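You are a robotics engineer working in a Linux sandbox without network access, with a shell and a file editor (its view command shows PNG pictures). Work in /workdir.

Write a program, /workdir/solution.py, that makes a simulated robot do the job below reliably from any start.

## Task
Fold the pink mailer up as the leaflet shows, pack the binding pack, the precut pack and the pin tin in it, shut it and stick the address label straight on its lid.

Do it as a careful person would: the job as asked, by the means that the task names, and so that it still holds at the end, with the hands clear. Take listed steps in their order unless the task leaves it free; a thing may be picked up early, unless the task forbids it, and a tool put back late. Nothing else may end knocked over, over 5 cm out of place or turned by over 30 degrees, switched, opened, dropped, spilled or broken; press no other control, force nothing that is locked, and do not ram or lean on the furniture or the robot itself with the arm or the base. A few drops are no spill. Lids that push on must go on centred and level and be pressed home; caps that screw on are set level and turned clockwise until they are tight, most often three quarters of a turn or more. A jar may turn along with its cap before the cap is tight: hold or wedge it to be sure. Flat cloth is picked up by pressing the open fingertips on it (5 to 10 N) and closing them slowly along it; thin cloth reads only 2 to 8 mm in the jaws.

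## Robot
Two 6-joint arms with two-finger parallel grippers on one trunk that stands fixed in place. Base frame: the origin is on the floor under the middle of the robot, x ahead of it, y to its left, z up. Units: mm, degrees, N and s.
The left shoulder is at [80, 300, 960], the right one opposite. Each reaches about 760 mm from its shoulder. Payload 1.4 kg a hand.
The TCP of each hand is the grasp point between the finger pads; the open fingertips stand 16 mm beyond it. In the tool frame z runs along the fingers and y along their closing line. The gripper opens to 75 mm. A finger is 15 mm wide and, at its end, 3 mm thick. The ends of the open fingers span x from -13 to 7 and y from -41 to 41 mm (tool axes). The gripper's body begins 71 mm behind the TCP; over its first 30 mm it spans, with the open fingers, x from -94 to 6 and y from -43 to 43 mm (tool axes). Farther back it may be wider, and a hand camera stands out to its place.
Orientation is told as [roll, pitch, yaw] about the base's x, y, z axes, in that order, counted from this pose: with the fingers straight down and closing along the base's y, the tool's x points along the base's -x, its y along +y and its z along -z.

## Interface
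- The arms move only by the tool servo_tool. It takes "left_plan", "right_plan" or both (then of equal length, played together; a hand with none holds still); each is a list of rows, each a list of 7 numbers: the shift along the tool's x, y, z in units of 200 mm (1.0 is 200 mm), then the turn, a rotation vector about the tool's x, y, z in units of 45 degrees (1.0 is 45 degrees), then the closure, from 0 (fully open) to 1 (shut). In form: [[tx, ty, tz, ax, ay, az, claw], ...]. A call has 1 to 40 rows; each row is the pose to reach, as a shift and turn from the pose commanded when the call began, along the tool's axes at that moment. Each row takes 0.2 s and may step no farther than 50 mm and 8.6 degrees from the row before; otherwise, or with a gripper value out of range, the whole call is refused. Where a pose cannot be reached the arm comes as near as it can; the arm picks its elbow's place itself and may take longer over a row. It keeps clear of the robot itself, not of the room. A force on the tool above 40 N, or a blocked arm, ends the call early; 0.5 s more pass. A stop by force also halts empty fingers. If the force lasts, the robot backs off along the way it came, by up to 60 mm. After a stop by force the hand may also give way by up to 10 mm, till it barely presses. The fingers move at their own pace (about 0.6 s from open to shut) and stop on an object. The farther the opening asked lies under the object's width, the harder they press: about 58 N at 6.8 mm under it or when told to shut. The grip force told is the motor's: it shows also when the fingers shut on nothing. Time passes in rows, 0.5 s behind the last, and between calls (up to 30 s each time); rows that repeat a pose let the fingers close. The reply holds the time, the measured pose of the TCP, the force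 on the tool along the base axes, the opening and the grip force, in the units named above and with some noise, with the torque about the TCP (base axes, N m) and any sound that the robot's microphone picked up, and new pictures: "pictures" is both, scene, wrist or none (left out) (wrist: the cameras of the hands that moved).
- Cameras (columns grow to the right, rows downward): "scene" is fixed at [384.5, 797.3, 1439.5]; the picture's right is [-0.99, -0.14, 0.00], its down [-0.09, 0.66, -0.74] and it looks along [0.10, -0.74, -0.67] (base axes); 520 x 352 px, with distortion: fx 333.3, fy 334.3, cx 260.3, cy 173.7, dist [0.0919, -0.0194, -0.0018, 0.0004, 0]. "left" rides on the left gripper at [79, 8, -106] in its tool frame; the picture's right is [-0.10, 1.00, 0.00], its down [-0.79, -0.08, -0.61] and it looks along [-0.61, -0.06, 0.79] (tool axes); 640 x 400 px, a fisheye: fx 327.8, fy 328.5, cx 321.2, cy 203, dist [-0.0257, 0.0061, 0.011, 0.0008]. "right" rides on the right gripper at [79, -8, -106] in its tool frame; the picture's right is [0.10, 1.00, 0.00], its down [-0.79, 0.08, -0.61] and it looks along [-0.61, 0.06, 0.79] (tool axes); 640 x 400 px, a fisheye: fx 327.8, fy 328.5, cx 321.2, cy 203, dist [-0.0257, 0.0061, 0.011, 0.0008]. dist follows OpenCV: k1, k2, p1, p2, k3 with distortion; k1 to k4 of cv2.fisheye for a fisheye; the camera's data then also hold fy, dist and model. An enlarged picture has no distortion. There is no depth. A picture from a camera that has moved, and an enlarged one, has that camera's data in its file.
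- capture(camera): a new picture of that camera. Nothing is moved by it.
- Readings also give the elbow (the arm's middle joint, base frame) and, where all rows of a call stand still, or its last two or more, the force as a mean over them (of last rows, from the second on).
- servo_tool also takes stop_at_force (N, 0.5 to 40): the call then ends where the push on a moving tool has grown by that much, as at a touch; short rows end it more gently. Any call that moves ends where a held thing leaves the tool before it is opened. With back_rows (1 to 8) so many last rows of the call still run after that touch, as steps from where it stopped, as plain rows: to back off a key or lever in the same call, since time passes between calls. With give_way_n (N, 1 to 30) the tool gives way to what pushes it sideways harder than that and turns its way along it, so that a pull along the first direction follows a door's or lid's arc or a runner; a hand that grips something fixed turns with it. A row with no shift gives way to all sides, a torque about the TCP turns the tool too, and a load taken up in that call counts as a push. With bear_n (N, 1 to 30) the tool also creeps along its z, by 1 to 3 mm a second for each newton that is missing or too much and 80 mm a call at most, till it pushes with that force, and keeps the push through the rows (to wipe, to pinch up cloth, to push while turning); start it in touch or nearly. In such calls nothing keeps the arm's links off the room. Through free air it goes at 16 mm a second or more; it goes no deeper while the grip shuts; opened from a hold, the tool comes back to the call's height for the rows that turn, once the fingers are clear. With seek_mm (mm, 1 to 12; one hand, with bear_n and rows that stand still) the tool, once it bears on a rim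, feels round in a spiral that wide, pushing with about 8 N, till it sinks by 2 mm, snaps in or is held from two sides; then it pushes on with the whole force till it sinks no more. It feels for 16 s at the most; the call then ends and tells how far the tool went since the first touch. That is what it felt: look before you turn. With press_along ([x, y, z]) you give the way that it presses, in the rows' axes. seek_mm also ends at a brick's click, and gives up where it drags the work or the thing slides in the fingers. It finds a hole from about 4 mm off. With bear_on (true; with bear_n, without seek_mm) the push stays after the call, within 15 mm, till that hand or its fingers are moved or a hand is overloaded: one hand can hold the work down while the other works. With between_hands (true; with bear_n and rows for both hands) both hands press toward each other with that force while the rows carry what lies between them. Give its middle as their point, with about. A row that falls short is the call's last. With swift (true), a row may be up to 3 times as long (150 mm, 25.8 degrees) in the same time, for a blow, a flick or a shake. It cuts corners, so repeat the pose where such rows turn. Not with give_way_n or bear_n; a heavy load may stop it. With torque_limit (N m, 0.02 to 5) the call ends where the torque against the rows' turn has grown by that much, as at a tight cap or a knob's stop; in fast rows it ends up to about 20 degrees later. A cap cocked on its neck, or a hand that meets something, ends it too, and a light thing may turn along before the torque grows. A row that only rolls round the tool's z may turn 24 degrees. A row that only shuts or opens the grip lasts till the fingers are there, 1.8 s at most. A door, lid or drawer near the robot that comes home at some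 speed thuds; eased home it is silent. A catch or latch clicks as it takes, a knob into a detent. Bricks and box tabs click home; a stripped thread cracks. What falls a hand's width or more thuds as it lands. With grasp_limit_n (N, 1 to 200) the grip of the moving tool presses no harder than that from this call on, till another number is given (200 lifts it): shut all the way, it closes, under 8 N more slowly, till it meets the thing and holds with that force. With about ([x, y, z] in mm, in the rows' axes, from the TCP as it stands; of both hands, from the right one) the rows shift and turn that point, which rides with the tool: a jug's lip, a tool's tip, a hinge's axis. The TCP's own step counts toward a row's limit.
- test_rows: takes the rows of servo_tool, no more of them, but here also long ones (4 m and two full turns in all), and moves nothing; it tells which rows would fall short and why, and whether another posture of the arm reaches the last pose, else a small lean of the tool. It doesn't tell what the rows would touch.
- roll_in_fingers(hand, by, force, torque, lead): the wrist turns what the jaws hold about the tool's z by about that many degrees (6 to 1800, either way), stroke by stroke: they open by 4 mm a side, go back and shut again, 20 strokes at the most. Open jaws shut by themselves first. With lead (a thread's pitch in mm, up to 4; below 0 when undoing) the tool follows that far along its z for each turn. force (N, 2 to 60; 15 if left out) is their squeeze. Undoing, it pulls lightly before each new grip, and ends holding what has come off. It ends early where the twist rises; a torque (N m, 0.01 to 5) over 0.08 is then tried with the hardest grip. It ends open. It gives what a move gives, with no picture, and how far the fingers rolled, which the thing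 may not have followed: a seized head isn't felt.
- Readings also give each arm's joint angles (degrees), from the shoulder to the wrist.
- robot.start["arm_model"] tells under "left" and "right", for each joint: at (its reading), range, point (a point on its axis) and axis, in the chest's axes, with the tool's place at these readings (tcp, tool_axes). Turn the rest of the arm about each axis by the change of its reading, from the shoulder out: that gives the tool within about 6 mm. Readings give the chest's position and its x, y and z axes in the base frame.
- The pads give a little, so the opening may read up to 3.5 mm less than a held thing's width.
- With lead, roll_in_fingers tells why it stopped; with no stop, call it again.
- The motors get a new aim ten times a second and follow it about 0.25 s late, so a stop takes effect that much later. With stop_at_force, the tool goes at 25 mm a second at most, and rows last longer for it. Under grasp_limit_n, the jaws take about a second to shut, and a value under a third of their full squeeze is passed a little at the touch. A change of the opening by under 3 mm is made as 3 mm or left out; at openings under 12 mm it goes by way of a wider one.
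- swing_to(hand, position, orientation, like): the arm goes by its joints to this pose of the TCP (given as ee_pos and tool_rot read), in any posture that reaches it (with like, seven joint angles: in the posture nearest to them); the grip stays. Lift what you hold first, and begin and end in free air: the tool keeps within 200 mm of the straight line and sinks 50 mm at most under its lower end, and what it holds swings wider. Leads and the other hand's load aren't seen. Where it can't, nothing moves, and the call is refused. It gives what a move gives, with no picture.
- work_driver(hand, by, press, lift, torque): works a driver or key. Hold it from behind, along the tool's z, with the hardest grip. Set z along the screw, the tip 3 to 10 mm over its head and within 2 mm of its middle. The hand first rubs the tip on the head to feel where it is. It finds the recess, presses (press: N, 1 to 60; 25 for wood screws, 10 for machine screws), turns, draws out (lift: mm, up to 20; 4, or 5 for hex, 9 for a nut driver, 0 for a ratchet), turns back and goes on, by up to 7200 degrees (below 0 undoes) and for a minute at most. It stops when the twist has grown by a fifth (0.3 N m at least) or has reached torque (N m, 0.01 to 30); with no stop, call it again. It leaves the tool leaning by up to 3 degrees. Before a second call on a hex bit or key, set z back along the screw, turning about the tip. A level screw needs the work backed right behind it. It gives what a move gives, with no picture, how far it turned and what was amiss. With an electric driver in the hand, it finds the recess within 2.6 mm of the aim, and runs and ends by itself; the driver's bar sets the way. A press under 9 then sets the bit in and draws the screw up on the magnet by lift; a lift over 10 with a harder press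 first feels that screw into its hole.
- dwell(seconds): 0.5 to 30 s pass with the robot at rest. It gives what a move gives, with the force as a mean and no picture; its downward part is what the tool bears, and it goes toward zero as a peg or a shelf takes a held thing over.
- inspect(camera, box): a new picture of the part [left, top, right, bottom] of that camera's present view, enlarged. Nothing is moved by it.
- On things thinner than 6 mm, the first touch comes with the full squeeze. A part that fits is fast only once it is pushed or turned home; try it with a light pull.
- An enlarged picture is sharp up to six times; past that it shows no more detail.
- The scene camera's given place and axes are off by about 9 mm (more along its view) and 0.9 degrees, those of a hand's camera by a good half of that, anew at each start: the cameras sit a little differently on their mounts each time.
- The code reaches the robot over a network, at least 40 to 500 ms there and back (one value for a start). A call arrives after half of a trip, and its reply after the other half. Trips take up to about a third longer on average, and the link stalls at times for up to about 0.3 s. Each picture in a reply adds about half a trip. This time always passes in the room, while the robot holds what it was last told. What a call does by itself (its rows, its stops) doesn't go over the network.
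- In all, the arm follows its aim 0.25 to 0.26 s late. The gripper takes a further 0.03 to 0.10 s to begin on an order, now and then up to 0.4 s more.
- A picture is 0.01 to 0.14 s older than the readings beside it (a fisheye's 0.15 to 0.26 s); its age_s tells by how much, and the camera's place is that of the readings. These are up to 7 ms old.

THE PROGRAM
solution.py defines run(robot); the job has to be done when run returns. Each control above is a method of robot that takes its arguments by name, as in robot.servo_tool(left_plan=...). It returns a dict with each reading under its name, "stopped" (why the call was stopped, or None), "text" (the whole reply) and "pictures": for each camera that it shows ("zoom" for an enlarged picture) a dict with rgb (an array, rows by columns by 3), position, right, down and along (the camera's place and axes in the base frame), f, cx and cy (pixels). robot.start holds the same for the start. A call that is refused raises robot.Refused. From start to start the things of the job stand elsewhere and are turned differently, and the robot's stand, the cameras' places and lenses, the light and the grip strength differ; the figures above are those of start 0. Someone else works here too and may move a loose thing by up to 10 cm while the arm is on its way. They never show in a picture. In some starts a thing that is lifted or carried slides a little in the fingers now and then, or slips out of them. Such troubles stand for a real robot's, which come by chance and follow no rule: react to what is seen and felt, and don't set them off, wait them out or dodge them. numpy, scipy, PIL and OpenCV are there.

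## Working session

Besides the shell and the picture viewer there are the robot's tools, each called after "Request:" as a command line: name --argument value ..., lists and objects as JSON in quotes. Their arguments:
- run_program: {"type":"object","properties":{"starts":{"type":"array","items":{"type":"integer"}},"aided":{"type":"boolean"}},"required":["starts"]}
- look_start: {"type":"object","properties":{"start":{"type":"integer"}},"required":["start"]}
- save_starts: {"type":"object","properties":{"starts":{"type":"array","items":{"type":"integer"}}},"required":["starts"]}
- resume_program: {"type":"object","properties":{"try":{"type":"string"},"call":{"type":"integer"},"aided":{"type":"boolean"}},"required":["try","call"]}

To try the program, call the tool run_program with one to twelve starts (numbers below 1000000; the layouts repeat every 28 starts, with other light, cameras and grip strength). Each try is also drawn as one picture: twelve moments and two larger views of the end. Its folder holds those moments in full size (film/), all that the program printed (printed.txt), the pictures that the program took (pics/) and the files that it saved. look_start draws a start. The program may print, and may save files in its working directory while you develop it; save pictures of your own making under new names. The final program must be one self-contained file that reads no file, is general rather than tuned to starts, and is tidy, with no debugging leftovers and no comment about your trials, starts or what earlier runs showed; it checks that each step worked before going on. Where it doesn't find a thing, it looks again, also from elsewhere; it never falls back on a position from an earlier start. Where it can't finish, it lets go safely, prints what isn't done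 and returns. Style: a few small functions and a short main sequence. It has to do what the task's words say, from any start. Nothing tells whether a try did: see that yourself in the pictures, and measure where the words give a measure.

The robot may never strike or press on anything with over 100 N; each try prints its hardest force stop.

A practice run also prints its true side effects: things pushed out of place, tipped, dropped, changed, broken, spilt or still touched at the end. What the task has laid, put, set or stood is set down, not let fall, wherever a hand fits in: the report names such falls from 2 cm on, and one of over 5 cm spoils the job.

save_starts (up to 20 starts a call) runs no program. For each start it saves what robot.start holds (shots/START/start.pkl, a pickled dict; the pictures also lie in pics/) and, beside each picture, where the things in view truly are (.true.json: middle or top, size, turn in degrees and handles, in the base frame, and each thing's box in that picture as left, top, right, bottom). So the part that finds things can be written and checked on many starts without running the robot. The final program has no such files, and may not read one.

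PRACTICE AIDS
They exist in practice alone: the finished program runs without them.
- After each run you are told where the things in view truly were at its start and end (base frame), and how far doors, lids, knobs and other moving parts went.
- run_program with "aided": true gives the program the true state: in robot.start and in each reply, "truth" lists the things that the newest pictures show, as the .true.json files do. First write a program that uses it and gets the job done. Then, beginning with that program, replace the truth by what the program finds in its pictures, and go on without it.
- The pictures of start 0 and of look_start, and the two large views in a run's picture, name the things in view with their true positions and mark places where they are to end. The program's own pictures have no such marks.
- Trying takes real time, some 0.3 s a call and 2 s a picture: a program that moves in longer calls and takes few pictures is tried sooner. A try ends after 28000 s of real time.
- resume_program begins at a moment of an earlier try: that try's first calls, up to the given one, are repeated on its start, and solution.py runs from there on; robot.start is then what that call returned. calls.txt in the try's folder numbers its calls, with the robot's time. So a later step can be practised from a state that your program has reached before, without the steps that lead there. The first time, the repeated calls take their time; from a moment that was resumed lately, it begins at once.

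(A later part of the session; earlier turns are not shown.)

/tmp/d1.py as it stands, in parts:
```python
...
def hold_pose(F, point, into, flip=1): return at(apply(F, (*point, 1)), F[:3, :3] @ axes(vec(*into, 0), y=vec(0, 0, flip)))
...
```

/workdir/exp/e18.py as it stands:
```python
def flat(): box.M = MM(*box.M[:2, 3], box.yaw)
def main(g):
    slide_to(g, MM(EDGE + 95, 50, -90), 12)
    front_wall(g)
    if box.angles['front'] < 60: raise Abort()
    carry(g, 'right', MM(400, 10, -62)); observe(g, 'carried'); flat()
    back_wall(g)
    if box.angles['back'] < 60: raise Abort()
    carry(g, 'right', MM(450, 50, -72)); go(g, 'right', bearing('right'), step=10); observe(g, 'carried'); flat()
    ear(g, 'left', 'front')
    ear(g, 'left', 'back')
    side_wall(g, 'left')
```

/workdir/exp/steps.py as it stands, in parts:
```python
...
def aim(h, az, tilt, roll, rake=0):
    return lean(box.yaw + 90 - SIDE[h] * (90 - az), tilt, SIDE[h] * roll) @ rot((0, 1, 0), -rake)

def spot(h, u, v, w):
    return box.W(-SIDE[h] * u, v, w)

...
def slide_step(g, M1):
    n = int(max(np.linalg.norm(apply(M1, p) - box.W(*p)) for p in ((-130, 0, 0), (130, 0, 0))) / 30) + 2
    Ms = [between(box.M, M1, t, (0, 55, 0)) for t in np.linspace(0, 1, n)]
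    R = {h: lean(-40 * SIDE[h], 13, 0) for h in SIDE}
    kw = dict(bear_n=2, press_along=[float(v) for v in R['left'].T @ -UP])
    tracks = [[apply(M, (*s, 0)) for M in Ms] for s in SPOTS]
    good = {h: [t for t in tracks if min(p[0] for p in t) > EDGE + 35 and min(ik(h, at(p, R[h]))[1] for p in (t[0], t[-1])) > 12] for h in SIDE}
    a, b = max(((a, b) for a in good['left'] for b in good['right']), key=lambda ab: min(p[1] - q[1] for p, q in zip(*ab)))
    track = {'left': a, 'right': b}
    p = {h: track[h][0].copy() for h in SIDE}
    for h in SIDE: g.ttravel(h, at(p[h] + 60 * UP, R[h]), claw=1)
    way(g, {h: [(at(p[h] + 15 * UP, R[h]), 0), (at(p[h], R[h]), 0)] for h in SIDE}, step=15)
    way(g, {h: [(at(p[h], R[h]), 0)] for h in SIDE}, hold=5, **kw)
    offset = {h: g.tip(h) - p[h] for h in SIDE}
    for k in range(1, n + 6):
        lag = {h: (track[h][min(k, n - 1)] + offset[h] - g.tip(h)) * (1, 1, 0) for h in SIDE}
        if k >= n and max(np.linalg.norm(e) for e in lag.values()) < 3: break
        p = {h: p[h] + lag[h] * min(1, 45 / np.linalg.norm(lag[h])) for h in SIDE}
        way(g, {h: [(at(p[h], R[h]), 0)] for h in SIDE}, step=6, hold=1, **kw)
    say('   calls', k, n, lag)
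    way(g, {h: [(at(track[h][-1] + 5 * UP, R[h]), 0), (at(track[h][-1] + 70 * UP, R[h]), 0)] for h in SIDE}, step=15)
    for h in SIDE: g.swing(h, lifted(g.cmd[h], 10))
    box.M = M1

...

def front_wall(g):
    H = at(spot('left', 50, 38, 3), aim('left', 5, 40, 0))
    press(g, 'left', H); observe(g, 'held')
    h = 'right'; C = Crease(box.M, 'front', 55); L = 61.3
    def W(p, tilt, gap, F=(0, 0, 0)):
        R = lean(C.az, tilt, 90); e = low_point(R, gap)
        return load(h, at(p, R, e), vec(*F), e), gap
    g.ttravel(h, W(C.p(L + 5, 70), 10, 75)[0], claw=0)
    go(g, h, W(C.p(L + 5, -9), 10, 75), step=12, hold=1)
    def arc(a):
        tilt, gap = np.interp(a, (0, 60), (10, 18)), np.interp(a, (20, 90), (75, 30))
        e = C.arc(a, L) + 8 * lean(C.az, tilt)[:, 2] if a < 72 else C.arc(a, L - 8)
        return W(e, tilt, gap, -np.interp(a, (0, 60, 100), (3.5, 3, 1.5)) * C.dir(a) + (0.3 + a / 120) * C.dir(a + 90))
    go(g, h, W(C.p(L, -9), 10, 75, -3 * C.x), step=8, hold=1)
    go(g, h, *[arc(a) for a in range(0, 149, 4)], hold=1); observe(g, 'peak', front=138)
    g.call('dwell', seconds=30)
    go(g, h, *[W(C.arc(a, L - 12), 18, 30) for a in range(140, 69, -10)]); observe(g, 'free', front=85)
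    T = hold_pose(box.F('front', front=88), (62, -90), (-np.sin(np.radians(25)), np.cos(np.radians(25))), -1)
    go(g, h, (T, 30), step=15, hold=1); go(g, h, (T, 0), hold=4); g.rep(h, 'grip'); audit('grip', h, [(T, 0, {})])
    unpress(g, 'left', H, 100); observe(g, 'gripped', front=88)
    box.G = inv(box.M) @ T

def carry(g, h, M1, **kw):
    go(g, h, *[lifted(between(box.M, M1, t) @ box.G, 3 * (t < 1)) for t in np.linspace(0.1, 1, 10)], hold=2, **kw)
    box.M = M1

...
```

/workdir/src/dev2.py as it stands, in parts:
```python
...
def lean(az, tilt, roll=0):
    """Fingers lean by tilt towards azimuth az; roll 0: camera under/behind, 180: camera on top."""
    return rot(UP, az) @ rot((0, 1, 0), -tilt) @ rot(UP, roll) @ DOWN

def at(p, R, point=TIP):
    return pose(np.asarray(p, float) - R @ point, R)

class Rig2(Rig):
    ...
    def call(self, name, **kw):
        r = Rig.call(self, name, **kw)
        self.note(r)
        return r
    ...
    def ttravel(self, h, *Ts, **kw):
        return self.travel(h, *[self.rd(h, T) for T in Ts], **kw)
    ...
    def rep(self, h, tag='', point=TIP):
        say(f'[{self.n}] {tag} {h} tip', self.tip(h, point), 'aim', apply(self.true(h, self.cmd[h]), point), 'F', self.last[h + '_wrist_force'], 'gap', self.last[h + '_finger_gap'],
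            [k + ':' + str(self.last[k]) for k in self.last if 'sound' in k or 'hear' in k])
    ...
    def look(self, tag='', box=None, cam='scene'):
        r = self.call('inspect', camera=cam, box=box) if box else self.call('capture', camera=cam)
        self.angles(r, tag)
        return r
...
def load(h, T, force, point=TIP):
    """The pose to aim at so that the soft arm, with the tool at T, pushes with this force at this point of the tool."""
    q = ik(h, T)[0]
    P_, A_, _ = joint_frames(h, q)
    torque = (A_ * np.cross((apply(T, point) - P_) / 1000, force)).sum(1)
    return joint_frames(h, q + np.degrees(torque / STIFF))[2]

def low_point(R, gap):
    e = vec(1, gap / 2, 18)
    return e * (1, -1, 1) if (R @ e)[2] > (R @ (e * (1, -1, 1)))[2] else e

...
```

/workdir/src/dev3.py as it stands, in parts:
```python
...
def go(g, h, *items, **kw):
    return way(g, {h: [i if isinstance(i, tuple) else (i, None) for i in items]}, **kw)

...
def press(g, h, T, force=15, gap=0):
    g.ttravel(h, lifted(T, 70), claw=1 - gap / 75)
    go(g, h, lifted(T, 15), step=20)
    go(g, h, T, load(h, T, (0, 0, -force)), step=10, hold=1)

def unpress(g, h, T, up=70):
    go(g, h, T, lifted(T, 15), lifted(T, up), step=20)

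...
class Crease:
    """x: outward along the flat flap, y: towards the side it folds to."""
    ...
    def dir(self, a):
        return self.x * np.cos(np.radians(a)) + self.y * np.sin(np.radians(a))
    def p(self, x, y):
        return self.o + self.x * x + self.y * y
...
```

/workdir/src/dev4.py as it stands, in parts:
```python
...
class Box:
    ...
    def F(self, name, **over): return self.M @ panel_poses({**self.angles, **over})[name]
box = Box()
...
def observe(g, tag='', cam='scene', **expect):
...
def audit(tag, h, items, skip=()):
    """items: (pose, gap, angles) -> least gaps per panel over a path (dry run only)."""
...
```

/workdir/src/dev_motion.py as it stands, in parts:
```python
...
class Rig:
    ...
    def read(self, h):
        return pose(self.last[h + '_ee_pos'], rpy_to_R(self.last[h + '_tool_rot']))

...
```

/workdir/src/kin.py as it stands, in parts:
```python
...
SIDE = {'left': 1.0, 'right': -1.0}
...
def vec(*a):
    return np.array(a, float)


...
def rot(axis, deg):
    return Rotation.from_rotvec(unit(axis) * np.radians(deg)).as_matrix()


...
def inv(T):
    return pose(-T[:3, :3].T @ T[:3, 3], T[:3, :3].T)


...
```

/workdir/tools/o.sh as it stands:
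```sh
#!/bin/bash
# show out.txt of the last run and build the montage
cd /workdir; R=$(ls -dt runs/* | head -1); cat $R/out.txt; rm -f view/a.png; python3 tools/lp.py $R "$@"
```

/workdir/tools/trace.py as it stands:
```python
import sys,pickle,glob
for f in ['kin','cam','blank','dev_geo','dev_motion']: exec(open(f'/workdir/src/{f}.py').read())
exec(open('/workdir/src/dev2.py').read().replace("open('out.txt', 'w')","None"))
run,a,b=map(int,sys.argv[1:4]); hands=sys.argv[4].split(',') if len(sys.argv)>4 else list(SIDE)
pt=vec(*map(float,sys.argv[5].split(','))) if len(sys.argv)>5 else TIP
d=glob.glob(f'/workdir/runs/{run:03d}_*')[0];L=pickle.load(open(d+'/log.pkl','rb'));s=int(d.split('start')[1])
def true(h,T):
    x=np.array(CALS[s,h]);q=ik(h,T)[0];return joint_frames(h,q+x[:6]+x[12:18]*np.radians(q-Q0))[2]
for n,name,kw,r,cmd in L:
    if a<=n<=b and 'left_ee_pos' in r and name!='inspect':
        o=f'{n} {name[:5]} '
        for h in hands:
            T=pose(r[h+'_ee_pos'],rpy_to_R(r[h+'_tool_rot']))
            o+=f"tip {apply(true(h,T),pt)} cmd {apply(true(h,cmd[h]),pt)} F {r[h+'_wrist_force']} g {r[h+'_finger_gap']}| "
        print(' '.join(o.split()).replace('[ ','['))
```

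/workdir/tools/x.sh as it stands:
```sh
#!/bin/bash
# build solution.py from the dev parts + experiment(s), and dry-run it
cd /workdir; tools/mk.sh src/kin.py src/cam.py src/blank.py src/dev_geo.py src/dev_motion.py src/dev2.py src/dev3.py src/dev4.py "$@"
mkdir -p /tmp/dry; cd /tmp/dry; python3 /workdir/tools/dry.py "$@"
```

View /workdir/view/a.png

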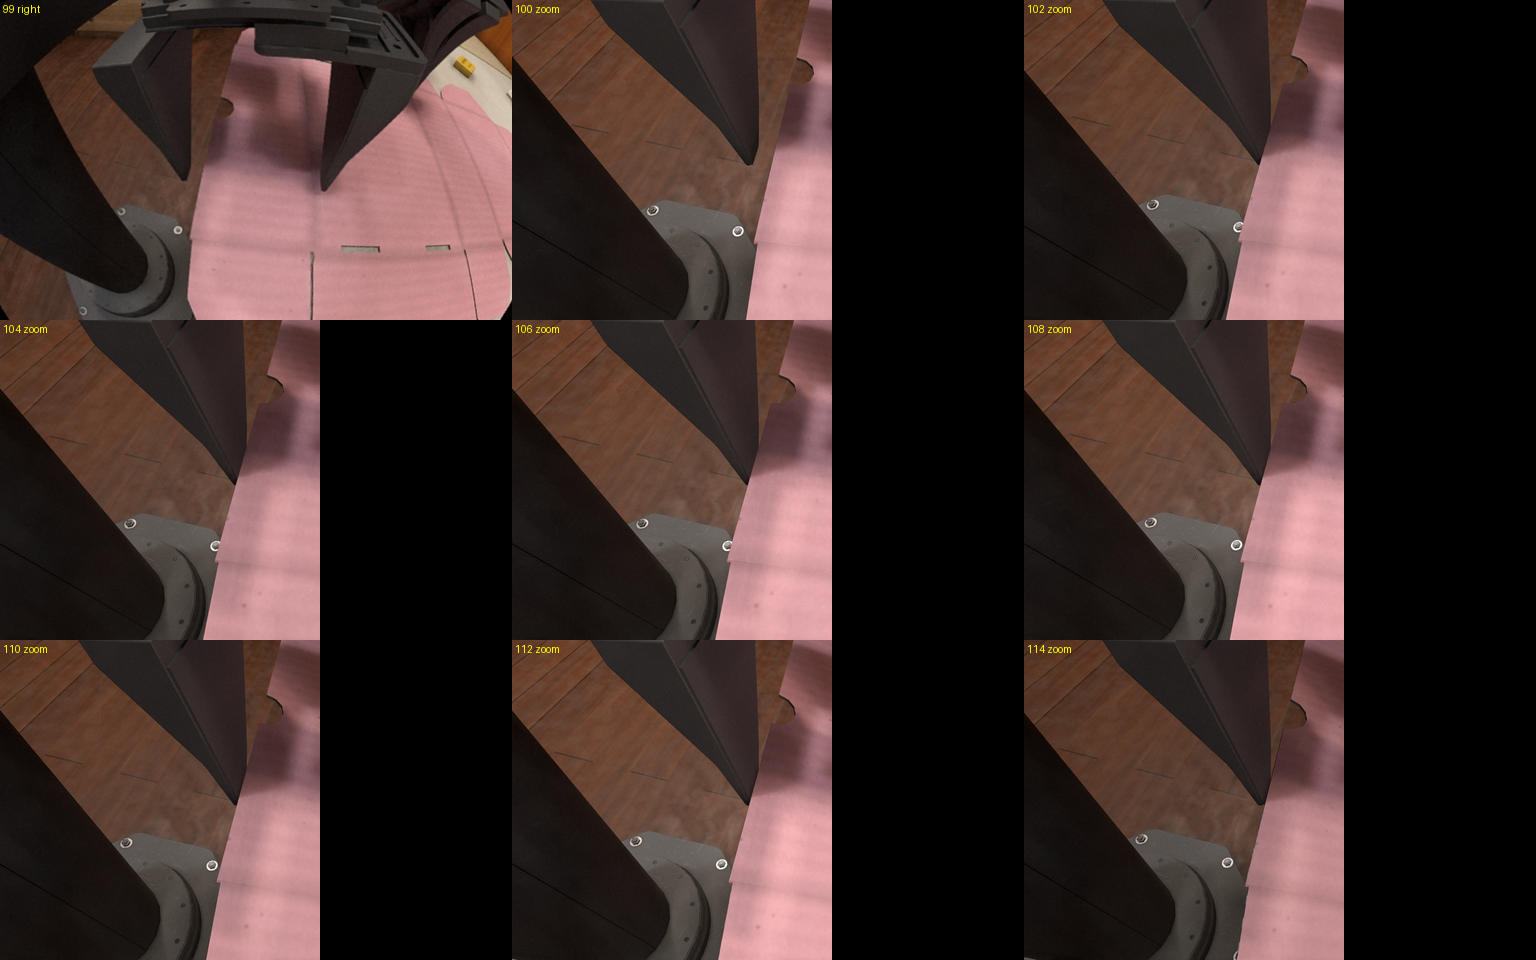

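```bash
cd /workdir
python3 - <<'E'
s=open('exp/steps.py').read()
s=s.replace("R = {h: lean(-40 * SIDE[h], 13, 0) for h in SIDE}","R = {h: lean(-25 * SIDE[h], -3, 0) for h in SIDE}").replace("bear_n=2","bear_n=1.5").replace("step=6, hold=1, **kw","step=4, hold=1, **kw").replace("for p in (t[0], t[-1])) > 12","for p in (t[0], t[-1])) > 8")
s=s.replace("min(1, 45 / np.linalg.norm(lag[h]))","min(0.8, 35 / np.linalg.norm(lag[h]))").replace("range(1, n + 6)","range(1, n + 8)").replace("e in lag.values()) < 3","e in lag.values()) < 4")
a=s.index('def front_wall'); b=s.index('def carry')
s=s[:a]+'''def front_wall(g, u=45, tilt0=12):
    H = at(spot('left', 50, 42, 3), aim('left', 0, 42, 0))
    press(g, 'left', H, 24); observe(g, 'held')
    h = 'right'; C = Crease(box.M, 'front', u); L = 61.3; depth = 75 * np.sin(np.radians(tilt0)) - 4
    def W(p, tilt, gap, F=(0, 0, 0)):
        R = lean(C.az, tilt, 90) @ rot((0, 1, 0), -15); e = low_point(R, gap)
        return load(h, at(p, R, e), vec(*F), e), gap
    g.ttravel(h, W(C.p(L + 6, 70), tilt0, 75)[0], claw=0)
    go(g, h, W(C.p(L + 6, -depth), tilt0, 75), step=12, hold=1)
    def arc(a):
        tilt, gap = np.interp(a, (0, 50), (tilt0, 22)), np.interp(a, (20, 90), (75, 30))
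        e = C.arc(a, L) + depth * lean(C.az, tilt)[:, 2] if a < 68 else C.arc(a, L - depth)
        return W(e, tilt, gap, -np.interp(a, (0, 40, 70, 100), (6, 5, 3, 1.5)) * C.dir(a) + np.interp(a, (0, 140), (1.2, 2.2)) * C.dir(a + 90))
    go(g, h, W(C.p(L, -depth), tilt0, 75, -6 * C.x), step=6, hold=1)
    go(g, h, *[arc(a) for a in range(0, 40, 2)]); observe(g, '40'); g.look('', [330, 110, 570, 260], h)
    go(g, h, *[arc(a) for a in range(40, 145, 4)], hold=1); observe(g, 'peak', front=138)
    g.call('dwell', seconds=30)
    go(g, h, *[W(C.arc(a, L - 12), 18, 30) for a in range(140, 69, -10)]); observe(g, 'free', front=85)
    T = hold_pose(box.F('front', front=88), (62, -90), (-np.sin(np.radians(25)), np.cos(np.radians(25))), -1)
    go(g, h, (T, 30), step=15, hold=1); go(g, h, (T, 0), hold=4); g.rep(h, 'grip'); audit('grip', h, [(T, 0, {})])
    unpress(g, 'left', H, 100); observe(g, 'gripped', front=88)
    box.G = inv(box.M) @ T

'''+s[b:]
open('exp/steps.py','w').write(s)
E
sed -i 's/EDGE + 95, 50, -90), 12/EDGE + 90, 50, -92), 20/' exp/e18.py; tools/x.sh exp/steps.py exp/e18.py | grep '!!\|UNR\|Err'
```

```text
(no output)
```

Request:
run_program --starts '[19]' --aided true

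```text
start 19: the program ran to its end; ended at 249 s after 118 calls; force stops 0; side effects: swap box front is still touched; picture: runs/034_start19/film.png
truly, at the start (base frame, mm): pink mailer middle [411.0, 90.0, 741.0], turned -89.0 degrees; binding pack middle [485.0, -311.0, 748.0], turned 176.0 degrees; pink mailer inside top [415.0, 90.0, 742.0], turned -89.0 degrees; precut pack middle [427.0, 412.0, 748.0], turned -58.0 degrees; pin tin middle [625.0, 305.0, 748.0], turned 48.0 degrees; address label middle [595.0, -123.0, 815.0], turned -109.0 degrees; pink mailer left front ear middle [321.0, 205.0, 741.0], turned to -0.0 degrees (shut 90.0, open 0.0); pink mailer right front ear middle [324.0, -28.0, 741.0], turned to -0.0 degrees (shut 90.0, open 0.0); pink mailer left outer wall middle [409.0, 214.0, 741.0], turned to -0.0 degrees (shut 90.0, open 0.0); pink mailer left wall top middle [409.0, 247.0, 741.0], turned to 0.0 degrees (shut 90.0, open 0.0); pink mailer right wall top middle [413.0, -68.0, 741.0], turned to 0.0 degrees (shut 90.0, open 0.0); pink mailer right inner wall middle [413.0, -101.0, 741.0], turned to 0.0 degrees (shut 90.0, open 0.0); pink mailer front wall middle [321.0, 88.0, 741.0], turned to 0.0 degrees (shut 90.0, open 0.0); pink mailer right outer wall middle [412.0, -35.0, 741.0], turned to -0.0 degrees (shut 90.0, open 0.0); pink mailer left inner wall middle [408.0, 280.0, 741.0], turned to 0.0 degrees (shut 90.0, open 0.0); pink mailer left back ear middle [497.0, 208.0, 741.0], turned to 0.0 degrees (shut 90.0, open 0.0)
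truly, at the end (base frame, mm): pink mailer middle [404.0, -2.0, 741.0], turned -63.0 degrees; binding pack middle [485.0, -311.0, 748.0], turned 176.0 degrees; pink mailer inside top [408.0, 0.0, 742.0], turned -63.0 degrees; precut pack middle [427.0, 412.0, 748.0], turned -58.0 degrees; pin tin middle [625.0, 305.0, 748.0], turned 48.0 degrees; address label middle [595.0, -123.0, 815.0], turned -109.0 degrees; pink mailer right front ear middle [404.0, -133.0, 770.0], turned to -0.4 degrees (shut 90.0, open 0.0); pink mailer front wall middle [352.0, -29.0, 772.0], turned to 88.6 degrees (shut 90.0, open 0.0); pink mailer right outer wall middle [461.0, -113.0, 741.0], turned to 0.4 degrees (shut 90.0, open 0.0); pink mailer left lid wing middle [491.0, 163.0, 818.0], turned to 1.4 degrees (shut 90.0, open 0.0); pink mailer right wall top middle [476.0, -143.0, 742.0], turned to 1.2 degrees (shut 90.0, open 0.0); pink mailer right inner wall middle [490.0, -172.0, 743.0], turned to 1.2 degrees (shut 90.0, open 0.0); pink mailer right back ear middle [529.0, -70.0, 760.0], turned to 1.2 degrees (shut 90.0, open 0.0); pink mailer back wall middle [478.0, 35.0, 761.0], turned to 38.9 degrees (shut 90.0, open 0.0); pink mailer left back ear middle [424.0, 139.0, 760.0], turned to 0.1 degrees (shut 90.0, open 0.0); pink mailer left front ear middle [299.0, 76.0, 770.0], turned to 0.0 degrees (shut 90.0, open 0.0)
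truly, parts that move: pink mailer left front ear turns from 90 (shut) to 0 (open) degrees: -0 at the start, -0 to -0 on the way, 0 at the end; pink mailer right front ear turns from 90 (shut) to 0 (open) degrees: -0 at the start, -0.4 to 0.2 on the way, -0.4 at the end; pink mailer left outer wall turns from 90 (shut) to 0 (open) degrees: -0 at the start, -0 to 0.1 on the way, 0.1 at the end; pink mailer left wall top turns from 90 (shut) to 0 (open) degrees: 0 at the start, 0 to 0.1 on the way, 0.1 at the end; pink mailer right wall top turns from 90 (shut) to 0 (open) degrees: 0 at the start, 0 to 9.5 on the way, 1.2 at the end; pink mailer right inner wall turns from 90 (shut) to 0 (open) degrees: 0 at the start, 0 to 4.4 on the way, 1.2 at the end; pink mailer front wall turns from 90 (shut) to 0 (open) degrees: 0 at the start, 0 to 96.1 on the way, 88.6 at the end; pink mailer right outer wall turns from 90 (shut) to 0 (open) degrees: -0 at the start, -0 to 1.9 on the way, 0.4 at the end
```

```bash
cd /workdir && tools/o.sh 5 0.5
```

```text
   calls 8 3 {'left': array([ 2. ,  0.7, -0. ]), 'right': array([0.2, 0.5, 0. ])}
[15] slid 52 [392, 62, 741] -86 tilt 0 
   calls 6 2 {'left': array([ 1.2, -0.4, -0. ]), 'right': array([-2.1, -1.3,  0. ])}
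[28] slid 26 [391, 61, 741] -86 tilt 0 
   calls 7 2 {'left': array([ 0.5,  0.1, -0. ]), 'right': array([-0.5, -0.4,  0. ])}
[42] slid 24 [388, 60, 741] -85 tilt 0 
   calls 6 2 {'left': array([ 0.3, -0.6, -0. ]), 'right': array([-2.8, -1.7,  0. ])}
[55] slid 25 [387, 59, 741] -85 tilt 0 
   calls 7 2 {'left': array([ 0.2,  0.1, -0. ]), 'right': array([-1.3, -0.5,  0. ])}
[69] slid 23 [387, 59, 741] -85 tilt 0 
   calls 5 2 {'left': array([ 1.7, -1. , -0. ]), 'right': array([-2.5, -1.6,  0. ])}
[81] slid 23 [386, 59, 741] -85 tilt 0 
[85] held [386, 59, 741] -85 tilt 0 
[90] 40 [393, 57, 741] -81 tilt 0 front=28
[91]  [([393.0, 57.0, 741.0], -81.0, 0)] {'front wall': 28.4, 'left wall top': 0.1, 'right outer wall': 0.1}
[93] peak [396, 57, 741] -80 tilt 0 front=75
[96] free [397, 57, 741] -80 tilt 0 front=52
[98] grip right tip [350.9  -9.6 777.9] aim [349.1 -14.4 772.4] F [1.1, 0.4, -0.7] gap 1.6 []
[100] gripped [397, 57, 741] -80 tilt 0 front=87
[102] carried [405, 10, 741] -62 tilt 0 front=86
[105] tipped [410, 3, 781] -62 tilt 16 rt=10 ri=4 front=82 ro=2
[107]  [([411.0, 2.0, 781.0], -63.0, 15)] {'left lid wing': 0.1, 'right front ear': 0.2, 'front wall': 81.9, 'lid': 0.4, 'right outer wall': 1.9, 'right wall top': 9.2, 'left back ear': 0.1, 'right inner wall': 4.4, 'back wall': 0.4}
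[108] lid grip left tip [574.1 149.1 819.9] aim [572.3 144.6 820.1] F [-0.6, 0.4, 0.4] gap 1.2 []
[111] raised [403, 0, 749] -63 tilt 8 front=96 back=15 lid=30
[113] peak [403, -1, 741] -63 tilt 0 front=89 back=82 lid=6
[118] free [404, -2, 741] -63 tilt 0 front=89 back=39
ABORT
18 (1600, 800)
```

View /workdir/view/a.png

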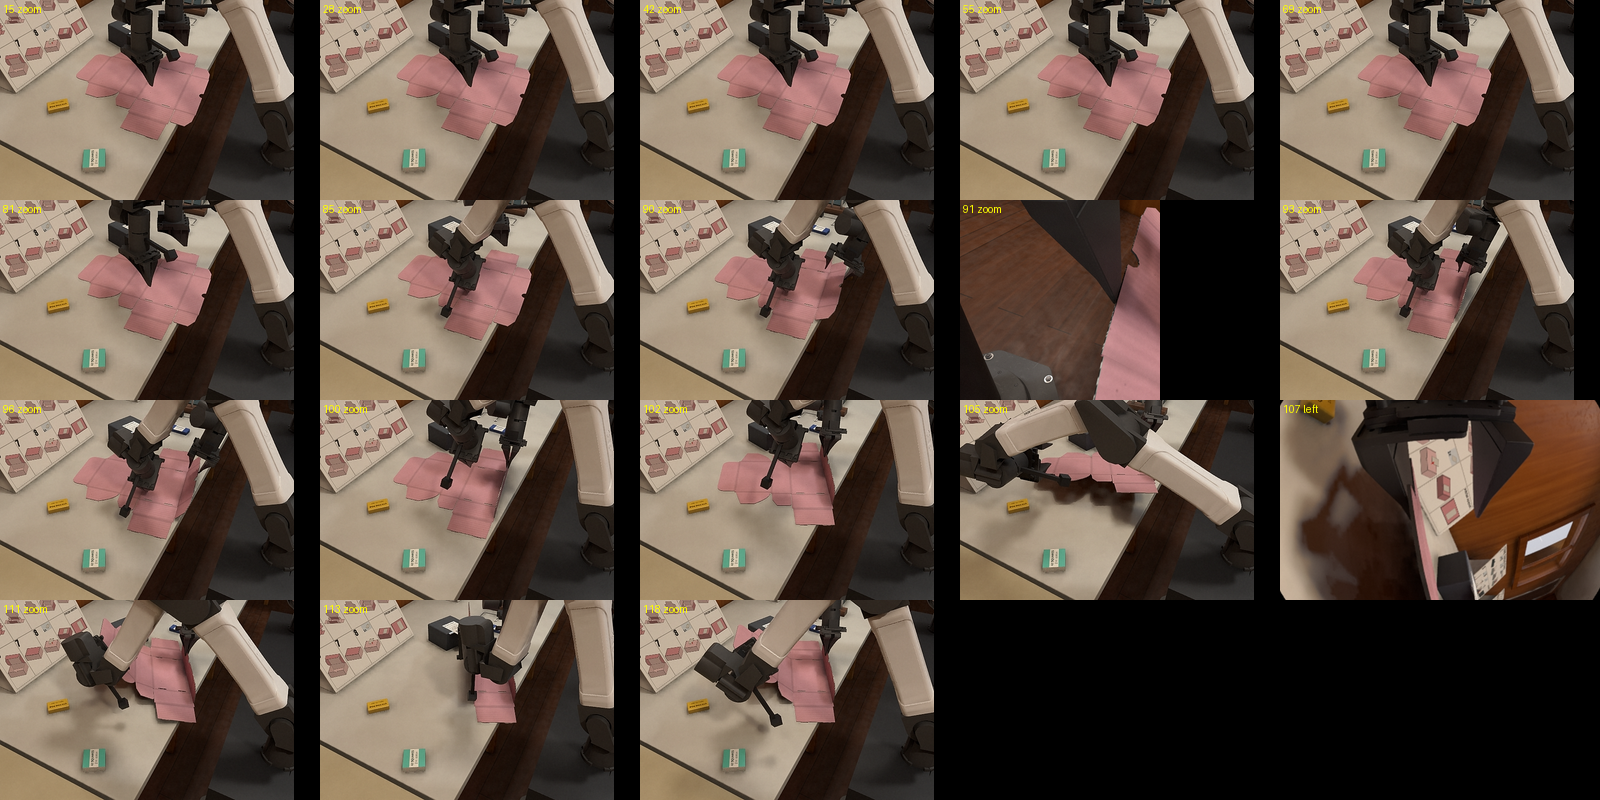

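```bash
cd /workdir && ls . src exp tools runs | head -120
```

```text
.:
__pycache__
calib1.pkl
calib2.pkl
edges.pkl
exp
pics
runs
shots
solution.py
spheres.pkl
src
start0
tools
view

exp:
cal.py
e1.py
e10.py
e11.py
e12.py
e13.py
e14.py
e15.py
e16.py
e17.py
e18.py
e19.py
e2.py
e20.py
e3.py
e4.py
e5.py
e6.py
e7.py
e8.py
e9.py
steps.py
steps_old.py

runs:
003_start0
004_start0
005_start3
006_start19
006_start3
007_start19
008_start19
009_start19
010_start19
011_start19
012_start19
013_start19
014_start19
015_start19
016_start19
017_start19
018_start19
019_start19
020_start19
021_start19
022_start19
023_start19
024_start19
025_start19
026_start19
027_start19
028_start19
029_start19
030_start19
031_start19
032_start19
033_start19
034_start19

src:
blank.py
cam.py
dev2.py
dev3.py
dev4.py
dev_geo.py
dev_motion.py
kin.py

tools:
calib1.py
calib2.py
calib3.py
common.py
design.py
dry.py
edges.py
fit0.py
lp.py
mk.sh
mkcal.py
montage.py
o.sh
plot.py
prof.py
selfcol.py
selfcol2.py
stiff.py
tops.py
trace.py
x.sh
```

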